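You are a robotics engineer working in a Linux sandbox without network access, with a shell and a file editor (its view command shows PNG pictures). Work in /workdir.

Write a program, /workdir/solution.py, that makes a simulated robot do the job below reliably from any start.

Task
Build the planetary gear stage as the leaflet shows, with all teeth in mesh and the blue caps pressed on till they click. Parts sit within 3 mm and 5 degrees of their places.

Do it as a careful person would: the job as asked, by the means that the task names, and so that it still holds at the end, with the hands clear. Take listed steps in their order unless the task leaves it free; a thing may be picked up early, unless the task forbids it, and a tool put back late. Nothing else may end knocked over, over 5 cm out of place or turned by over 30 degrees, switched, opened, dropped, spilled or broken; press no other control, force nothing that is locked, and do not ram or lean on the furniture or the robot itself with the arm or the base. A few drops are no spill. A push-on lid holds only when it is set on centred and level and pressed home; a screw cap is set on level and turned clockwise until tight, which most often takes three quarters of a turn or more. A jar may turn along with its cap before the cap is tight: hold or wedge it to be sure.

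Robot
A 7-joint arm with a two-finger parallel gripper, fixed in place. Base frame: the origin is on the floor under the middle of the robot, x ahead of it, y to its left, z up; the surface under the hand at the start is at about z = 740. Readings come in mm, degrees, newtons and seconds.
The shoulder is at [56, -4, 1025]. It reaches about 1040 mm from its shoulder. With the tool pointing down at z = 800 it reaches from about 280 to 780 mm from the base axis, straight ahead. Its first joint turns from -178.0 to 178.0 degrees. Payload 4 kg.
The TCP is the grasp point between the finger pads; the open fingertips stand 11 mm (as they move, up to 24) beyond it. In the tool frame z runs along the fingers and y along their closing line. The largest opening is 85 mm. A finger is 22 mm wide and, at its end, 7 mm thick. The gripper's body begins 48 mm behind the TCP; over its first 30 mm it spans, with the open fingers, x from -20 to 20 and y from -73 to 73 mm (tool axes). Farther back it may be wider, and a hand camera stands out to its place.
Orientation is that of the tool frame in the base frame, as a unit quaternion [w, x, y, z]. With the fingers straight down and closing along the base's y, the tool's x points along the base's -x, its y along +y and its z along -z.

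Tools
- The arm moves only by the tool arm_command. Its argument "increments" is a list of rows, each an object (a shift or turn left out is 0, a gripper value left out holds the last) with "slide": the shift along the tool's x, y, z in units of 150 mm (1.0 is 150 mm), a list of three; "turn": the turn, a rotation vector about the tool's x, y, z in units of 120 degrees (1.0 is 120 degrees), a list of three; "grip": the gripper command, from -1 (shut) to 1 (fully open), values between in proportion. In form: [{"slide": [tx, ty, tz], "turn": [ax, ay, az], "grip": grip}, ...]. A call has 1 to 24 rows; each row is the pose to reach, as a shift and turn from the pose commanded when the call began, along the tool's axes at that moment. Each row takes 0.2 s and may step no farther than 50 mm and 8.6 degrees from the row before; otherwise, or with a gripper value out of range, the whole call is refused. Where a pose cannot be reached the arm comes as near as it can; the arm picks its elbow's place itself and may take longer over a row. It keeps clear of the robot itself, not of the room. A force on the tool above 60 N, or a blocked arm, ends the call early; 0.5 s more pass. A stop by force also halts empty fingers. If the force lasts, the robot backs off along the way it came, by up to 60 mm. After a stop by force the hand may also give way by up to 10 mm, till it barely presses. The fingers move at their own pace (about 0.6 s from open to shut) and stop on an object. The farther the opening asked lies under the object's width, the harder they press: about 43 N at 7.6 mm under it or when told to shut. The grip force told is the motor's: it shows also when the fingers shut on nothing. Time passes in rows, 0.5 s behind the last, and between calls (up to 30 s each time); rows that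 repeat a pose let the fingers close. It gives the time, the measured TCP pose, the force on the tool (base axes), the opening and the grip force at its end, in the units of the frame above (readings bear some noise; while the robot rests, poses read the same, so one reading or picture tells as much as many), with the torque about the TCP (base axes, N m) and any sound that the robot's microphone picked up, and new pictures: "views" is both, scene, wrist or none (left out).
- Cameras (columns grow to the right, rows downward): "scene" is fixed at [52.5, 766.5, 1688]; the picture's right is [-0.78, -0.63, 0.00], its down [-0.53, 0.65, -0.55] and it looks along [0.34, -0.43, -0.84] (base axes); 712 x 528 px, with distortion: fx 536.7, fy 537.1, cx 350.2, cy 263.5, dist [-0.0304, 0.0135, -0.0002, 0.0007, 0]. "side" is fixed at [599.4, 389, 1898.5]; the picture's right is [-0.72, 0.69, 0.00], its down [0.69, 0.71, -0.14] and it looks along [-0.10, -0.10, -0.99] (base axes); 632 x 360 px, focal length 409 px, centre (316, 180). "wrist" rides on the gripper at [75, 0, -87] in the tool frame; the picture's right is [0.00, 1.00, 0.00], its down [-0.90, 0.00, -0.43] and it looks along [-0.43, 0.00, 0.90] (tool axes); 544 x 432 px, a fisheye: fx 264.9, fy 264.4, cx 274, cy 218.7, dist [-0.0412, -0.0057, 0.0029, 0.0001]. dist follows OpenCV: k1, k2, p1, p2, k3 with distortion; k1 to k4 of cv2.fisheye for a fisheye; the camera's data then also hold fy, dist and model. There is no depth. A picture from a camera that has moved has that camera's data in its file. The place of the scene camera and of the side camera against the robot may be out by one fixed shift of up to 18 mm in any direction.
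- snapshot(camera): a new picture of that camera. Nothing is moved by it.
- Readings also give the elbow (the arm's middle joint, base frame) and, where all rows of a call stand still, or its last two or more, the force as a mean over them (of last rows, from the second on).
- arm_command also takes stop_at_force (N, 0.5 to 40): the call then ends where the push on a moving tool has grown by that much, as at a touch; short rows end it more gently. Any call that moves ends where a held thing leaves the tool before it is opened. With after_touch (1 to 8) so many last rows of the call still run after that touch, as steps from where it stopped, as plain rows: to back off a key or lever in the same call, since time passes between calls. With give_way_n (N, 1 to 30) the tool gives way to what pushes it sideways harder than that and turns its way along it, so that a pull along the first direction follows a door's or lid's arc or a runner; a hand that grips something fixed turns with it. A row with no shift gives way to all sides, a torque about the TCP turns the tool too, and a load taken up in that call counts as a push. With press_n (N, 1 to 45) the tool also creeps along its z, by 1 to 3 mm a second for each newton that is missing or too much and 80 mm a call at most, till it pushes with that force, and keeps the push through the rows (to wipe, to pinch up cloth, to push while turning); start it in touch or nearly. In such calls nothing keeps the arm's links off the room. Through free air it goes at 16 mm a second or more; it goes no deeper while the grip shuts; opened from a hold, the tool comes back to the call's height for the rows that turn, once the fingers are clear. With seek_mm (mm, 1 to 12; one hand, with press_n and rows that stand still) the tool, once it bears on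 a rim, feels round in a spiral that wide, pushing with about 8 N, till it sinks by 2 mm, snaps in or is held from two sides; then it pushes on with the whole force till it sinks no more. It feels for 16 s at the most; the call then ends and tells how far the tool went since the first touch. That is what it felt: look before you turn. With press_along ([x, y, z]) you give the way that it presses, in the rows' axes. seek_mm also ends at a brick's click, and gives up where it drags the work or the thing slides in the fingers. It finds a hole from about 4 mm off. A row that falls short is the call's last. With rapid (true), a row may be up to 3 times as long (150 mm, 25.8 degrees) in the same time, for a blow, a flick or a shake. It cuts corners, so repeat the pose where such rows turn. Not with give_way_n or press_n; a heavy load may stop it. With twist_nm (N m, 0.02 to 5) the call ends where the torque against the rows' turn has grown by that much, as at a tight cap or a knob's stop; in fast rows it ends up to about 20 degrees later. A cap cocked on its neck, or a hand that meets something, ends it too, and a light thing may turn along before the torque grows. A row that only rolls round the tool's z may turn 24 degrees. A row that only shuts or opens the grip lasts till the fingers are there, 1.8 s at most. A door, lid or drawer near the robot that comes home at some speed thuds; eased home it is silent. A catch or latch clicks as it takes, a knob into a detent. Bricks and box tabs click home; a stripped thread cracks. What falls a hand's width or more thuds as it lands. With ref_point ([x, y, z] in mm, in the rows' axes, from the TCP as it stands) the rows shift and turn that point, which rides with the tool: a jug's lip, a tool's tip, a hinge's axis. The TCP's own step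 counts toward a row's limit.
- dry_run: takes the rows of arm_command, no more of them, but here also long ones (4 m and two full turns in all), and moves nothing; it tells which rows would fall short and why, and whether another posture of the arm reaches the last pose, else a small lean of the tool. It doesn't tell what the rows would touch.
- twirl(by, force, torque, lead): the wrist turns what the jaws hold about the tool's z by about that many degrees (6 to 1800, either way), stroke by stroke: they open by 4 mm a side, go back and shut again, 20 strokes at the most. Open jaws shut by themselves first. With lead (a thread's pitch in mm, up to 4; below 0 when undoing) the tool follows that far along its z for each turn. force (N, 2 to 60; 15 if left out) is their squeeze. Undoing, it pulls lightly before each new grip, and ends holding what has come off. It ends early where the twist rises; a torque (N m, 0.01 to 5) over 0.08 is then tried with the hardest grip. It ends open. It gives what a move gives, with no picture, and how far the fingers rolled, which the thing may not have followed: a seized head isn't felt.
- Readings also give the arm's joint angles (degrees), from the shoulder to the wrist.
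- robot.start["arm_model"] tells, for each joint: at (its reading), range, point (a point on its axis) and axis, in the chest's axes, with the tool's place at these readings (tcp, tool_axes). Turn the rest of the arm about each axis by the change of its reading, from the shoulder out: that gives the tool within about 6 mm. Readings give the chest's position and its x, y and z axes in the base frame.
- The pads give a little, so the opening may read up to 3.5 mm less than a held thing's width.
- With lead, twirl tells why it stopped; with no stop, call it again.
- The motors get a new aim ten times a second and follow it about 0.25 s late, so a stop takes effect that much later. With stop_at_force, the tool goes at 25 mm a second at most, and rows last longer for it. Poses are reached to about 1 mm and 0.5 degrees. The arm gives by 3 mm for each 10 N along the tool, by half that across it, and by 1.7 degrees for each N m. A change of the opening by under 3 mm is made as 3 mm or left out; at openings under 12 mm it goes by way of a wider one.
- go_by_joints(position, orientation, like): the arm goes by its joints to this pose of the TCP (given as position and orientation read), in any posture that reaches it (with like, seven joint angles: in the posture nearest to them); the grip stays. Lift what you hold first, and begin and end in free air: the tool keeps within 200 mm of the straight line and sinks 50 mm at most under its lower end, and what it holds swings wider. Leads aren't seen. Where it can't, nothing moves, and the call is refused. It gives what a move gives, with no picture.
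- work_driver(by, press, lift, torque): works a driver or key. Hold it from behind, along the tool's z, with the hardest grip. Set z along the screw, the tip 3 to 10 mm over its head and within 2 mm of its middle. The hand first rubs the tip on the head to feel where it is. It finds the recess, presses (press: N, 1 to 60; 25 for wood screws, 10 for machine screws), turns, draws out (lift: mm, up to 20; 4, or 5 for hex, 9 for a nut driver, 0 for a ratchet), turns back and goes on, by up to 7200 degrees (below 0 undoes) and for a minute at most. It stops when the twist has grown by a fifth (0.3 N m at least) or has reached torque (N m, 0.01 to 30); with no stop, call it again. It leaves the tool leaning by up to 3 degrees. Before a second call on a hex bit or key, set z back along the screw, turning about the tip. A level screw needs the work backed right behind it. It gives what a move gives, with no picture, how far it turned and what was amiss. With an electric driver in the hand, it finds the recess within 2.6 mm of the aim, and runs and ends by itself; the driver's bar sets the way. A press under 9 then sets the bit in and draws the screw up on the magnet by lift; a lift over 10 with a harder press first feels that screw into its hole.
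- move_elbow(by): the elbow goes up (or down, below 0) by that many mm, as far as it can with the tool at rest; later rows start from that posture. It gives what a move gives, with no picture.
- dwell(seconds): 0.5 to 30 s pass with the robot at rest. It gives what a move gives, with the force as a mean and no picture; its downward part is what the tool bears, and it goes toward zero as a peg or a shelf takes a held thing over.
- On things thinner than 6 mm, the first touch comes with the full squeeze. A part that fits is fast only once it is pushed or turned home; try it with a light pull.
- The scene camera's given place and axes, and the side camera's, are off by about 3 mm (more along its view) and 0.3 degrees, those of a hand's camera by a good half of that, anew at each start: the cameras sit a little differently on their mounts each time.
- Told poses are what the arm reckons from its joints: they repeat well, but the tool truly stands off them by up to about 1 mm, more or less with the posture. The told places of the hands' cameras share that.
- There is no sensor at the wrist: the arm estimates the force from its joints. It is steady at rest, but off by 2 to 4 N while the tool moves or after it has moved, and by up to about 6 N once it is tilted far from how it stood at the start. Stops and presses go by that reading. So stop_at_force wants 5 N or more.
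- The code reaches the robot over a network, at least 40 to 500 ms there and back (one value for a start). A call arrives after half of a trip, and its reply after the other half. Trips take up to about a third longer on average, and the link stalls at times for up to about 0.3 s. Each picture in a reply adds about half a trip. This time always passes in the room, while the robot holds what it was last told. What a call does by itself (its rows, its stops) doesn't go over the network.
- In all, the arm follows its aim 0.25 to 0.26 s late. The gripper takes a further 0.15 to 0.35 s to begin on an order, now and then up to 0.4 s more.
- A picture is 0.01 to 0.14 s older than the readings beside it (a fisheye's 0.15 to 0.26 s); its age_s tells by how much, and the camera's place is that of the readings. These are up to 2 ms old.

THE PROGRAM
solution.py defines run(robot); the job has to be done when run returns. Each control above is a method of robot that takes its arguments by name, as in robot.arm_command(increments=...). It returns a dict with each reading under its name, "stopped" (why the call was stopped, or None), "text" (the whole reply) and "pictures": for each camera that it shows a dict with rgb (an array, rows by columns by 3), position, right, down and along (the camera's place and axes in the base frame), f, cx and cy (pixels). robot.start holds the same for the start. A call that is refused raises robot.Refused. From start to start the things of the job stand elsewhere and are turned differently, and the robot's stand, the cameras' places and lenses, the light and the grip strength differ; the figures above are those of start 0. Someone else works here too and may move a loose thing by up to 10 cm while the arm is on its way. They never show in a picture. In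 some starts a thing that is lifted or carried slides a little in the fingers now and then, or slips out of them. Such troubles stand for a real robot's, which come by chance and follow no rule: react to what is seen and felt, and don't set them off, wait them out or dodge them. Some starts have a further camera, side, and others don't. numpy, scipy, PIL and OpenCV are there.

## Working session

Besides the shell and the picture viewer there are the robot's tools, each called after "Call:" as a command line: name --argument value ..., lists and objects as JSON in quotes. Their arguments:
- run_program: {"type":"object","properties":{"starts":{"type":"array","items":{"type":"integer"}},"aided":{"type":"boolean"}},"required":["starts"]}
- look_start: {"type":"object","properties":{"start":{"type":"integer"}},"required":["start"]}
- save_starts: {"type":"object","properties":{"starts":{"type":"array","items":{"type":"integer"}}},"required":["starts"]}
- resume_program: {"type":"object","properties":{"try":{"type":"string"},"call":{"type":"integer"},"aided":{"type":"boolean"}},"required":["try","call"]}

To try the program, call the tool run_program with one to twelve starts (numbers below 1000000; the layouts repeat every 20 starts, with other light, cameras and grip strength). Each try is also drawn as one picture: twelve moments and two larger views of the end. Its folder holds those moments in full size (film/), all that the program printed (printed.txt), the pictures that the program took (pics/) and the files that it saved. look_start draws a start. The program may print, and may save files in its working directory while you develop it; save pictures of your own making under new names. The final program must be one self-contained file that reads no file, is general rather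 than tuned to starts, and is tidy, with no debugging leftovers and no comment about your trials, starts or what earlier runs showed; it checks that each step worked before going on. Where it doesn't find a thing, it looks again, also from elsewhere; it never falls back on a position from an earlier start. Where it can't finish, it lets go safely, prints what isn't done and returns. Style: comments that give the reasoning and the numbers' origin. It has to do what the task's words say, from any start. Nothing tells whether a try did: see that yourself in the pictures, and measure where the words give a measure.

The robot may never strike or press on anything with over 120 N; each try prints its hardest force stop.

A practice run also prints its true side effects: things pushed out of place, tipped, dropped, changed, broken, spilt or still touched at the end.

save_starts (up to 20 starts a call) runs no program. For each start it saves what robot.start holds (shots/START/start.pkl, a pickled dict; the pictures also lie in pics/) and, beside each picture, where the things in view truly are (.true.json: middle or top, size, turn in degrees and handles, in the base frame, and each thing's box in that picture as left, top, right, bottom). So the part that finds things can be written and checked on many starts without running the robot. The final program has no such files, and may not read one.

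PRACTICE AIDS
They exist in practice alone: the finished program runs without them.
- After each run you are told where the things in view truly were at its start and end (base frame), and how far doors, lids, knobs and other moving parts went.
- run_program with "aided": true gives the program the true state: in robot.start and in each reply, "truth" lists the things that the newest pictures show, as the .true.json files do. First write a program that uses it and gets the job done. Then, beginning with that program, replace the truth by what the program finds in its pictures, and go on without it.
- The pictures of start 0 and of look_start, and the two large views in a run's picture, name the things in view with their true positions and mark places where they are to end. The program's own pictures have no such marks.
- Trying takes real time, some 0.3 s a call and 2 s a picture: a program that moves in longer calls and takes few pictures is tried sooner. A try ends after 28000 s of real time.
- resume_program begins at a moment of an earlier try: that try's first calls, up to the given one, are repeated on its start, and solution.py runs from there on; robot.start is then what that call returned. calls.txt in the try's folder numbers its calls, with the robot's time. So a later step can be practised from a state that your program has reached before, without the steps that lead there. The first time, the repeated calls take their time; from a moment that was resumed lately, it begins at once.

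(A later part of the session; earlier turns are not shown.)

Call:
run_program --starts '[7,11]' --aided true

```text
start 7: the program ran to its end; ended at 897 s after 316 calls; force stops 0; side effects: none; picture: runs/017_start7/film.png
truly, at the start (base frame, mm): planet carrier middle [602.0, 421.0, 773.0], turned -33.0 degrees; sealed bearing middle [728.0, -3.0, 745.0], turned -95.0 degrees; sealed bearing middle [379.0, 292.0, 745.0], turned -141.0 degrees; sun gear middle [723.0, 101.0, 778.0], turned -135.0 degrees; bronze planet bush middle [860.0, 183.0, 755.0], turned -98.0 degrees; planet gear middle [473.0, 349.0, 752.0], turned 119.0 degrees; bronze planet bush middle [698.0, 155.0, 755.0], turned -145.0 degrees; planet gear middle [401.0, 725.0, 752.0], turned 167.0 degrees; bronze planet bush middle [469.0, 231.0, 755.0], turned -103.0 degrees; planet gear middle [155.0, 574.0, 752.0], turned 52.0 degrees; bronze planet bush middle [656.0, 103.0, 755.0], turned 58.0 degrees; planet gear middle [200.0, 643.0, 752.0], turned -86.0 degrees; ring gear middle [464.0, 573.0, 748.0], turned 86.0 degrees; carrier plate middle [330.0, 438.0, 749.0], turned 75.0 degrees; coupling hub middle [575.0, 129.0, 754.0], turned -19.0 degrees; red coupling star middle [809.0, 308.0, 746.0], turned -109.0 degrees
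truly, at the end (base frame, mm): planet carrier middle [602.0, 421.0, 773.0], turned -33.0 degrees; sealed bearing middle [602.0, 421.0, 807.0], turned -82.0 degrees; sealed bearing middle [602.0, 422.0, 759.0], turned -172.0 degrees; sun gear middle [602.0, 422.0, 792.0], turned -126.0 degrees; bronze planet bush middle [583.0, 392.0, 775.0], turned 130.0 degrees; planet gear middle [632.0, 403.0, 778.0], turned 38.0 degrees; bronze planet bush middle [621.0, 451.0, 775.0], turned -103.0 degrees; planet gear middle [621.0, 451.0, 778.0], turned 150.0 degrees; bronze planet bush middle [631.0, 403.0, 775.0], turned -172.0 degrees; planet gear middle [584.0, 392.0, 778.0], turned -141.0 degrees; bronze planet bush middle [573.0, 440.0, 775.0], turned -168.0 degrees; planet gear middle [573.0, 440.0, 778.0], turned -5.0 degrees; ring gear middle [603.0, 421.0, 774.0], turned 43.0 degrees; carrier plate middle [602.0, 421.0, 800.0], turned 57.0 degrees; coupling hub middle [603.0, 422.0, 827.0], turned -21.0 degrees; red coupling star middle [603.0, 422.0, 837.0], turned -80.0 degrees
  the ring is not seen in its seat
The gear stage is built.

start 11: the program ran to its end; ended at 842 s after 328 calls; force stops 0; side effects: none; picture: runs/017_start11/film.png
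truly, at the start (base frame, mm): planet carrier middle [488.0, 307.0, 773.0], turned 147.0 degrees; sealed bearing middle [433.0, 178.0, 745.0], turned -8.0 degrees; sealed bearing middle [609.0, 378.0, 745.0], turned 67.0 degrees; sun gear middle [527.0, 109.0, 778.0], turned -5.0 degrees; bronze planet bush middle [595.0, 191.0, 755.0], turned -49.0 degrees; planet gear middle [251.0, 493.0, 752.0], turned 114.0 degrees; bronze planet bush middle [840.0, 64.0, 755.0], turned -14.0 degrees; planet gear middle [333.0, 429.0, 752.0], turned -15.0 degrees; bronze planet bush middle [381.0, 234.0, 755.0], turned 43.0 degrees; planet gear middle [319.0, 597.0, 752.0], turned 174.0 degrees; bronze planet bush middle [749.0, 81.0, 755.0], turned -82.0 degrees; planet gear middle [218.0, 707.0, 752.0], turned -172.0 degrees; ring gear middle [414.0, 518.0, 748.0], turned -44.0 degrees; carrier plate middle [269.0, 334.0, 749.0], turned -151.0 degrees; coupling hub middle [564.0, 473.0, 754.0], turned -134.0 degrees; red coupling star middle [727.0, 180.0, 746.0], turned 24.0 degrees
truly, at the end (base frame, mm): planet carrier middle [488.0, 307.0, 773.0], turned 147.0 degrees; sealed bearing middle [489.0, 307.0, 807.0], turned -21.0 degrees; sealed bearing middle [489.0, 307.0, 759.0], turned 78.0 degrees; sun gear middle [489.0, 307.0, 792.0], turned -2.0 degrees; bronze planet bush middle [508.0, 337.0, 775.0], turned -19.0 degrees; planet gear middle [508.0, 337.0, 778.0], turned 100.0 degrees; bronze planet bush middle [470.0, 278.0, 775.0], turned -143.0 degrees; planet gear middle [518.0, 288.0, 778.0], turned -100.0 degrees; bronze planet bush middle [518.0, 288.0, 775.0], turned -28.0 degrees; planet gear middle [459.0, 326.0, 778.0], turned -102.0 degrees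; planet gear middle [470.0, 278.0, 778.0], turned -10.0 degrees; ring gear middle [489.0, 307.0, 774.0], turned -82.0 degrees; carrier plate middle [489.0, 307.0, 800.0], turned 147.0 degrees; coupling hub middle [489.0, 307.0, 827.0], turned -165.0 degrees; red coupling star middle [490.0, 308.0, 837.0], turned 15.0 degrees; blue pin cap middle [518.0, 288.0, 804.0], turned -59.0 degrees
  the fingers did not get the bearing
  the bush is not seen in its seat
The gear stage is built.
```

```bash
cd /workdir; wc -l src/*.py; cat src/10_arm.py src/20_shapes.py
```

```text
  254 src/10_arm.py
  194 src/20_shapes.py
  214 src/30_view.py
  261 src/40_bench.py
  202 src/50_scout.py
  214 src/60_hand.py
  257 src/70_job.py
   34 src/90_dev.py
 1630 total
"""Builds the planetary gear stage.

The wrist camera finds each part by fitting a model of its edges to the pictures.  A part is taken,
measured in the fingers, lined up with its seat in one picture that shows both, let down under a
force limit and pressed home.  Depth, sound and a further picture tell whether it sits.  A part that
is not where it was, slides or falls is searched for, stood up if it lies, and taken again.

Lengths are in mm, angles in degrees, forces in N.
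"""
import collections
import functools
import itertools
import math

import cv2
import numpy as np
from scipy import ndimage
from scipy.spatial.transform import Rotation

BENCH_Z = 740.0                             # from the task; the calibration refines it
SHOULDER = np.array([60.0, 0.0, 1025.0])    # where the arm model's first two axes cross
UP = np.array([0.0, 0.0, 1.0])


class Mishap(Exception):
    """Something went wrong that another attempt can put right."""


class GiveUp(Exception):
    """The job cannot go on."""


# ---------------------------------------------------------------------------------------- geometry

def wrap(angle, period=360.0):
    return (angle + period / 2) % period - period / 2


def towards(angle):
    return np.array([math.cos(math.radians(angle)), math.sin(math.radians(angle)), 0.0])


def direction_of(vector):
    return math.degrees(math.atan2(vector[1], vector[0]))


def spin(vector):
    return Rotation.from_rotvec(np.asarray(vector, float), degrees=True).as_matrix()


def spin_of(matrix):
    return Rotation.from_matrix(matrix).as_rotvec(degrees=True)


def bearing_of(point):
    return direction_of(point - SHOULDER)


def apart(a, b):
    """Distance as seen from above."""
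    return np.linalg.norm(a[..., :2] - b[..., :2], axis=-1)


def raised(point, z):
    return np.array([point[0], point[1], z])


def polar(distance, bearing, z):
    return raised(SHOULDER + distance * towards(bearing), z)


class Pose:
    """Place and axes of a thing; a part's origin is the middle of its underside."""

    def __init__(self, p, R=None):
        self.p = np.array(p, float)
        self.R = np.eye(3) if R is None else R

    def __matmul__(self, other):
        return Pose(self.p + self.R @ other.p, self.R @ other.R)

    def inverse(self):
        return Pose(-self.R.T @ self.p, self.R.T)

    def place(self, points):
        return points @ self.R.T + self.p

    def local(self, points):
        return (points - self.p) @ self.R

    @property
    def yaw(self):
        return direction_of(self.R[:, 0])

    @property
    def tilt(self):
        return math.degrees(math.acos(np.clip(self.R[2, 2], -1, 1)))


def upright(p, yaw=0.0):
    return Pose(p, spin([0, 0, yaw]))


def turning(point, vector):
    """The motion that turns things about a point by this rotation vector."""
    return Pose(point, spin(vector)) @ Pose(-point)


# ------------------------------------------------------------------------------------ arm and hand

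def hand_axes(heading, lean=0.0):
    """Fingers down, the camera's side towards `heading`; a lean swings the fingertips that way."""
    return spin([0, 0, heading]) @ spin([0, -lean, 0]) @ np.diag([1.0, -1.0, -1.0])


def heading_at(point, heading):
    """The same heading, counted so that the wrist is wound up least with the hand at this point."""
    return bearing_of(point) + wrap(heading - bearing_of(point))


def reachable(p, heading, lean):
    """Whether the arm has this pose with some reserve, with its elbow up.

    The wrist lies 309.5 mm behind the TCP and at most 735 mm from the shoulder (arm model).  The last
    joint ends at 175 degrees, and the one before it lets the fingers lean inward by about 30.
    """
    fingers = hand_axes(heading, lean)[:, 2]
    wrist = p - 309.5 * fingers
    return (np.linalg.norm(wrist - SHOULDER) < 724 and apart(wrist, SHOULDER) > 230
            and abs(heading_at(p, heading) - bearing_of(wrist)) <= 160 and fingers @ towards(bearing_of(wrist)) > -0.5)


def tip_length(opening):
    """How far the fingertips stand beyond the TCP; they swing on a linkage (measured by touch)."""
    return float(np.interp(opening, [17, 30, 43, 64, 85], [24.0, 23.6, 22.1, 17.8, 11.0]))


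def grip_value(opening):
    """The gripper command that gives this opening (measured on the empty gripper)."""
    return float(np.interp(opening, [0, 3.6, 8.5, 17.0, 30.0, 42.4, 64.2, 85],
                           [-1, -0.9, -0.8, -0.6, -0.3, 0, 0.5, 1]))


def gripper_boxes(opening):
    """Fingers, linkage and palm as (low corner, high corner) in the tool frame; sizes from the task."""
    half, tip = opening / 2, tip_length(opening)
    right = [((-11, half, tip - 38), (11, half + 7, tip)), ((-8, half + 6, tip - 50), (8, half + 14, tip - 16)),
             ((-19, half, -120), (19, half + 17, tip - 46)), ((-10, half, -120), (10, half + 40, tip - 48))]
    left = [((low[0], -high[1], low[2]), (high[0], -low[1], high[2])) for low, high in right]
    return np.array([*right, *left, ((-25, -50, -120), (25, 50, -52))], float)


@functools.lru_cache(maxsize=None)
def hand_points(opening):
    """Points all over the gripper, the camera boxes on either side of it and the wrist."""
    boxes = [*gripper_boxes(opening), ((-95, -18, -110), (95, 18, -70)), ((-50, -50, -360), (75, 50, -140))]
    points = []
    for low, high in boxes:
        spacing = max(6.0, -high[2] / 4)        # finest at the fingers, which go between things
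        points += itertools.product(*(np.linspace(a, b, 2 + int((b - a) / spacing)) for a, b in zip(low, high)))
    return np.array(points)


class Arm:
    """Moves the TCP through poses given as (place, heading, lean), and notices what goes wrong on the way."""
    ROW_LENGTH, ROW_TURN, ROWS = 44.0, 7.5, 22      # a little under the limits of arm_command

    def __init__(self, robot):
        self.robot = robot
        self.held_width = None
        self.sounds = ""
        self.read(robot.start)
        self.aim_at_reading()

    def read(self, reply):
        w, x, y, z = reply["orientation"]
        self.reply, self.opening = reply, reply["gripper_width"]
        self.tool = Pose(reply["position"], Rotation.from_quat([x, y, z, w]).as_matrix())
        self.sounds += " " + str(reply.get("heard") or "")

    def aim_at_reading(self):
        """Rows count from the commanded pose, `aim`; after a stop that is the measured one."""
        self.aim, self.readings = self.tool, 1
        R = self.tool.R
        self.heading = heading_at(self.tool.p, direction_of(R[:, 1]) + 90)
        self.lean = math.degrees(math.atan2(R[2, 0], -R[2, 2]))

    def raise_elbow(self, p):
        """Into the posture with the elbow on top, which keeps the arm high above the bench."""
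        x, y, z, w = Rotation.from_matrix(hand_axes(bearing_of(p))).as_quat()
        self.read(self.robot.go_by_joints(position=p.tolist(), orientation=[w, x, y, z],
                                          like=[bearing_of(p), 20, 0, 90, 0, 70, 0]))
        self.aim_at_reading()

    def send(self, stops, opening=None, look=False, **options):
        """One call with a row for each stop; tells whether the call was stopped."""
        stops = stops + stops[-1:] * 2 * look       # a picture is up to 0.26 s old, so rest before it
        rows = [{"slide": (self.aim.local(p) / 150).tolist(),
                 "turn": (spin_of(self.aim.R.T @ hand_axes(heading, lean)) / 120).tolist(),
                 **({} if opening is None else {"grip": grip_value(opening)})} for p, heading, lean in stops]
        self.read(self.robot.arm_command(increments=rows, **options, **({"views": "wrist"} if look else {})))
        p, self.heading, self.lean = stops[-1]
        stopped = self.reply["stopped"] or ""
        trace(self, p, options)  # DEV
        if stopped or "press_n" in options or np.linalg.norm(self.tool.p - p) > 5:
            self.aim_at_reading()
        elif "stop_at_force" in options:
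            self.aim = Pose(p, hand_axes(self.heading, self.lean))      # a light touch holds the reading back
        else:
            # One reading is off by up to 1 mm; their running mean keeps `aim` from drifting.
            self.readings = min(self.readings + 1, 8)
            R = hand_axes(self.heading, self.lean)
            self.aim = Pose(p + (self.tool.p - p) / self.readings, spin(spin_of(self.tool.R @ R.T) / self.readings) @ R)
        if self.held_width and ("left the tool" in stopped or self.opening < self.held_width - 3):
            raise Mishap("the part slipped")
        return bool(stopped)

    def rows_to(self, stops, length):
        """Stops from the present aim through these, no farther apart than a row may be."""
        rows, last = [], np.array([*self.aim.p, self.heading, self.lean])
        for p, heading, lean in stops:
            way = np.array([*p, heading, lean]) - last
            count = max(1, math.ceil(max(np.linalg.norm(way[:3]) / length, np.linalg.norm(way[3:]) / self.ROW_TURN)))
            rows += [(v[:3], *v[3:]) for v in last + np.outer(np.arange(1, count + 1) / count, way)]
            last = last + way
        return rows

    def go(self, *stops, opening=None, look=False):
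        """Through free air."""
        rows = self.rows_to(stops, self.ROW_LENGTH)
        while rows:
            now, rows = rows[:self.ROWS], rows[self.ROWS:]
            if self.send(now, opening, look and not rows) or np.linalg.norm(self.tool.p - now[-1][0]) > 5:
                raise Mishap("the arm did not get there")

    def feel(self, stop, force, look=False):
        """Slowly along a straight line, up to a touch; tells whether there was one."""
        length = max(3.0, np.linalg.norm(stop[0] - self.aim.p) / self.ROWS + 0.01)
        return self.send(self.rows_to([stop], length), look=look, stop_at_force=force)

    def back_off(self):
        """Straight up from a released part; a press leaves the commanded pose up to 15 mm under the measured one."""
        for _ in range(3):
            stopped = self.send([self.here(20), self.here(40)])
            self.aim_at_reading()
            if not stopped:
                break

    def here(self, up=0.0):
        return self.aim.p + UP * up, self.heading, self.lean

    def stay(self, rows=1, **options):
        """Rows that stand still, for the fingers, a press or a picture."""
        return self.send([self.here()] * rows, **options)


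# -------------------------------------------------------------------------------- the parts' shapes

def circle(radius, centre=(0, 0), count=180):
    angles = np.linspace(0, 2 * math.pi, count, endpoint=False)
    return np.stack([np.cos(angles), np.sin(angles)], 1) * radius + centre[:2]


def toothed(count, flank):
    """Outline with a tooth on the x axis; flank lists (radius, half width) from root to tip."""
    side = [(r, math.degrees(math.asin(w / r))) for r, w in flank]
    tooth = [(r, -a) for r, a in side] + side[::-1]
    return np.array([r * towards(a + 360 * k / count)[:2] for k in range(count) for r, a in tooth])


def sector(inner, outer, middle, half):
    arc = np.linspace(-half, half, 5)
    return np.array([outer * towards(middle + a)[:2] for a in arc] + [inner * towards(middle - a)[:2] for a in arc])


def resample(outline, spacing):
    """Evenly spaced points of a closed outline and the outline's direction at each."""
    closed = np.vstack([outline, outline[:1]])
    length = np.r_[0, np.cumsum(np.linalg.norm(np.diff(closed, axis=0), axis=1))]
    at = np.linspace(0, length[-1], max(24, round(length[-1] / spacing)), endpoint=False)
    behind, here, ahead = (np.stack([np.interp((at + shift) % length[-1], length, axis) for axis in closed.T], 1)
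                           for shift in (-0.4, 0, 0.4))
    return here, (ahead - behind) / np.linalg.norm(ahead - behind, axis=1, keepdims=True)


def edge_rows(points, z, along, traits):
    """Edges are rows of (point, direction, sign, weight, channel); the inside lies left of the direction."""
    return np.column_stack([points, np.full(len(points), z), along, np.zeros(len(points)),
                            np.tile(traits, (len(points), 1))])


class Tube:
    """An upright hollow cylinder, the building block of all shapes."""

    def __init__(self, inner, outer, low, high, centre=(0, 0)):
        self.inner, self.outer, self.low, self.high, self.centre = inner, outer, low, high, np.array(centre[:2])

    def beside(self, radius):
        return np.maximum(radius - self.outer, self.inner - radius if self.inner else -np.inf)

    def distance(self, points):
        outside = np.stack([self.beside(apart(points, self.centre)),
                            np.maximum(self.low - points[..., 2], points[..., 2] - self.high)])
        return np.linalg.norm(np.maximum(outside, 0), axis=0) + np.minimum(outside.max(0), 0)

    def hides(self, points, eye, margin):
        way = eye - points + 1e-9
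        ends = (np.array([[self.low - margin], [self.high + margin]]) - points[:, 2]) / way[:, 2]
        enter, leave = np.maximum(ends.min(0), 0), np.minimum(ends.max(0), 1)
        start, way = points[:, :2] - self.centre, way[:, :2]
        closest = np.clip(-(start * way).sum(1) / (way * way).sum(1), enter, leave)
        near, *far = (np.linalg.norm(start + way * t[:, None], axis=1) for t in (closest, enter, leave))
        return (enter < leave) & (near < self.outer + margin) & (np.maximum(*far) > self.inner - margin)

    def skin(self, spacing):
        """Points on both ends and on the outer wall."""
        radii = np.linspace(self.inner, self.outer, 2 + int((self.outer - self.inner) / spacing))
        levels = np.linspace(self.low, self.high, 2 + int((self.high - self.low) / spacing))
        rings = [(r, z) for r in radii for z in (self.low, self.high)] + [(self.outer, z) for z in levels[1:-1]]
        return np.array([(*p, z) for r, z in rings for p in circle(r, self.centre, 1 + int(2 * math.pi * r / spacing))])

    def contour(self, eye, traits, ends=True):
        """The edges where the tube ends as seen from this eye."""
        away = eye[:2] - self.centre
        normals = circle(1, count=max(24, round(5 * self.outer)))
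        wall_shows = normals @ away > self.outer
        rows = [np.zeros((0, 9))]
        for z, facing in ((self.low, -1), (self.high, 1)) if ends else ():
            above = np.sign(eye[2] - z)
            rim = normals[wall_shows != (above == facing)]
            rows.append(edge_rows(self.centre + self.outer * rim, z, above * rim[:, ::-1] * [-1, 1], traits))
        for side in (1, -1) if np.linalg.norm(away) > 3 * self.outer else ():
            angle = direction_of(away) + side * math.degrees(math.acos(self.outer / np.linalg.norm(away)))
            rows.append([[*(self.centre + self.outer * towards(angle)[:2]), z, 0, 0, side, *traits]
                         for z in np.arange(self.low + 0.7, self.high, 1.4)])
        return np.vstack(rows)


class Mark:
    """An anticlockwise outline on a part's top (or, `under`, its underside); a number stands for a circle.

    sign: +1 if its inside looks brighter in its channel, -1 if darker, 0 if that changes with the light.
    """

    def __init__(self, outline, z, sign=0, weight=1.0, channel=None, under=False):
        self.outline = circle(outline) if np.isscalar(outline) else outline
        self.z, self.sign, self.weight, self.channel, self.under = z, sign, weight, channel, under


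class Shape:
    """A kind of part.  period: the turn after which it looks the same, 0 if it is round."""

    def __init__(self, colour, period, tubes, marks, posts=()):
        self.colour, self.period, self.tubes, self.posts = colour, period, tubes, posts
        self.reversible = not any(mark.under for mark in marks)      # either side may be up
        widest = max(tubes, key=lambda tube: tube.outer)
        self.radius, self.level, self.height = widest.outer, widest.high, max(tube.high for tube in tubes)
        self.middle = UP * self.height / 2
        self.skin = np.vstack([tube.skin(1.7) for tube in tubes])       # dense enough to fill the bench's map
        self.body = self.skin[::1 + len(self.skin) // 200]
        self.marks = []
        for mark in marks:
            points, along = resample(mark.outline, max(1.0, self.radius / 45))
            traits = [mark.sign, mark.weight, CHANNELS.index(mark.channel or colour)]
            self.marks.append((mark.under, edge_rows(points, mark.z, -along if mark.under else along, traits)))

    def distance(self, points):
        return np.min([tube.distance(points) for tube in self.tubes], axis=0)

    def hides(self, points, eye, margin=-0.9):
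        """Which points this shape hides; it is shrunk, so that no wall hides the edge that lies on it."""
        return np.any([tube.hides(points, eye, margin) for tube in self.tubes], axis=0)

    def edges(self, eye):
        """The edges that show from this eye, all in the part's frame."""
        sight = (eye - self.middle) / np.linalg.norm(eye - self.middle)
        channel = CHANNELS.index(self.colour)
        rows = [rows for under, rows in self.marks if (-sight[2] if under else sight[2]) > 0.35]
        rows = np.vstack(rows + [post.contour(eye, [0, 0.5, channel], ends=False) for post in self.posts]
                         + [np.zeros((0, 9))])
        rows = rows[~self.hides(rows[:, :3], eye)]
        # Steel walls mirror the mat, so their contour is used only where the marks show badly.
        if self.colour in ("bronze", "blue") or abs(sight[2]) < 0.55:
            contour = np.vstack([tube.contour(eye, [1, 1, channel]) for tube in self.tubes])
            beyond = 2 * contour[:, :3] - eye       # with the part itself behind it, an edge is no contour
            rows = np.vstack([rows, contour[~self.hides(beyond, eye)]])
        return rows


# Weights of red, green and blue, each divided by the mat's own, that set a material off from the mat.
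CHANNEL_WEIGHTS = {"steel": (0.7, -0.3, 0.3), "dark": (1.5, -3.0, 1.5), "bronze": (1.0, -0.3, -0.5),
                   "blue": (-0.2, -0.8, 1.0), "red": (0.8, -0.6, 0.0), "light": (0.3, 0.4, 0.3)}
CHANNELS = list(CHANNEL_WEIGHTS)

# Sizes are those of the parts, measured in calibrated pictures; odd tenths come from their chamfers.
# The gears have 12, 16 and 44 teeth of module 2.5, which puts the planets (12 + 16) * 1.25 mm out.
PIN_CIRCLE = 35.0
PINS = [PIN_CIRCLE * towards(90 * pin) for pin in range(4)]
SUN_TEETH = toothed(12, [(12.0, 1.7), (14, 2.0), (15.2, 1.8), (17.2, 0.65)])
PLANET_TEETH = toothed(16, [(17.0, 1.95), (18.8, 2.05), (20.2, 1.8), (22.2, 0.7)])
RING_GAPS = toothed(44, [(52.8, 3.05), (55.2, 2.1), (58, 0.7)])
STAR_ARMS = toothed(6, [(9.7, 2.0), (20.1, 3.8)])
JAW_ANGLES = (0, 120, 240)
SHAPES = {
    "carrier": Shape("steel", 90,
                     [Tube(59, 74.5, 0, 26), Tube(18, 60, 0, 20), Tube(10.8, 19, 0, 14),
                      *[Tube(0, 5, 20, 66, pin) for pin in PINS]],
                     [Mark(75, 24.2, +1, channel="dark"), Mark(58.6, 20.5, +1, 0.3), Mark(10.8, 13.5, -1),
                      *[Mark(circle(3.4, pin), 66) for pin in PINS]],
                     posts=[Tube(0, 5, 22, 63, pin) for pin in PINS]),
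    "bearing": Shape("steel", 0, [Tube(7.5, 17.5, 0, 11)],
                     [Mark(17.4, 10.4, +1, 0.5), Mark(14.6, 10.8, -1), Mark(10.4, 10.6, +1), Mark(7.7, 10.2, -1, 0.3)]),
    "sun": Shape("steel", 30, [Tube(0, 7.4, 0, 11), Tube(0, 17, 11, 25), Tube(0, 7.4, 25, 75)],
                 [Mark(SUN_TEETH, 25, +1), Mark(6, 75), Mark(SUN_TEETH, 11, +1, under=True)]),
    "bush": Shape("bronze", 0, [Tube(5, 11, 0.5, 5.6), Tube(5, 8, 5.6, 30.5)],
                  [Mark(7.2, 30.5, +1), Mark(4.9, 30.7, -1), Mark(5, 0, -1, under=True)]),
    "planet": Shape("steel", 22.5, [Tube(8.2, 22, 0, 14), Tube(8.2, 13, 14, 24)],
                    [Mark(PLANET_TEETH, 13.7, +1), Mark(12.2, 24, +1, 0.3), Mark(8.2, 24, -1),
                     Mark(PLANET_TEETH, 0.3, +1, under=True), Mark(8.2, 0, -1, under=True)]),
    "ring": Shape("dark", 360 / 44, [Tube(53, 66, 0, 16)], [Mark(66, 15.7, +1), Mark(RING_GAPS, 15.7, channel="light")]),
    "plate": Shape("steel", 90, [Tube(9, 46, 0, 6), Tube(13, 22, 6, 12), Tube(17.8, 22, 12, 18)],
                   [Mark(45.9, 5.6, +1), Mark(21.7, 17.5, +1, 0.3), Mark(18.1, 17.2, -1, 0.5), Mark(8.8, 5.5, -1, 0.5),
                    *[Mark(circle(5.3, pin), 5.7, -1) for pin in PINS], Mark(45.9, 0.4, +1, under=True),
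                    Mark(8.8, 0.5, -1, under=True)]),
    "cap": Shape("blue", 0, [Tube(5, 9.1, 0.8, 11.3), Tube(0, 6, 9.5, 14)],
                 [Mark(6, 14, +1, 0.5, "steel"), Mark(5, 0, -1, under=True)]),
    "hub": Shape("steel", 120, [Tube(7.5, 20, 0, 17), *[Tube(0, 4.5, 17, 29, 15 * towards(a)) for a in JAW_ANGLES]],
                 [Mark(20, 17, +1), Mark(7.4, 17, -1), *[Mark(sector(10.5, 19.7, a, 15), 28.5, +1, 0.7) for a in JAW_ANGLES],
                  Mark(20, 0.5, +1, under=True), Mark(7.4, 0, -1, under=True)]),
    "star": Shape("red", 60, [Tube(0, 20, 0, 12.5)], [Mark(STAR_ARMS, 12.5, +1)]),
}


class Part:
    """lost: the pose is only where the part last was.  bad_headings: those in which taking it failed."""

    def __init__(self, kind, pose, lost=False):
        self.kind, self.shape, self.pose, self.lost, self.bad_headings = kind, SHAPES[kind], pose, lost, []

    def moved(self, move):
        return Part(self.kind, move @ self.pose)

    @property
    def middle(self):
        return self.pose.place(self.shape.middle)

    def hides(self, points, eye, **options):
        return self.shape.hides(self.pose.local(points), self.pose.local(eye), **options)
```

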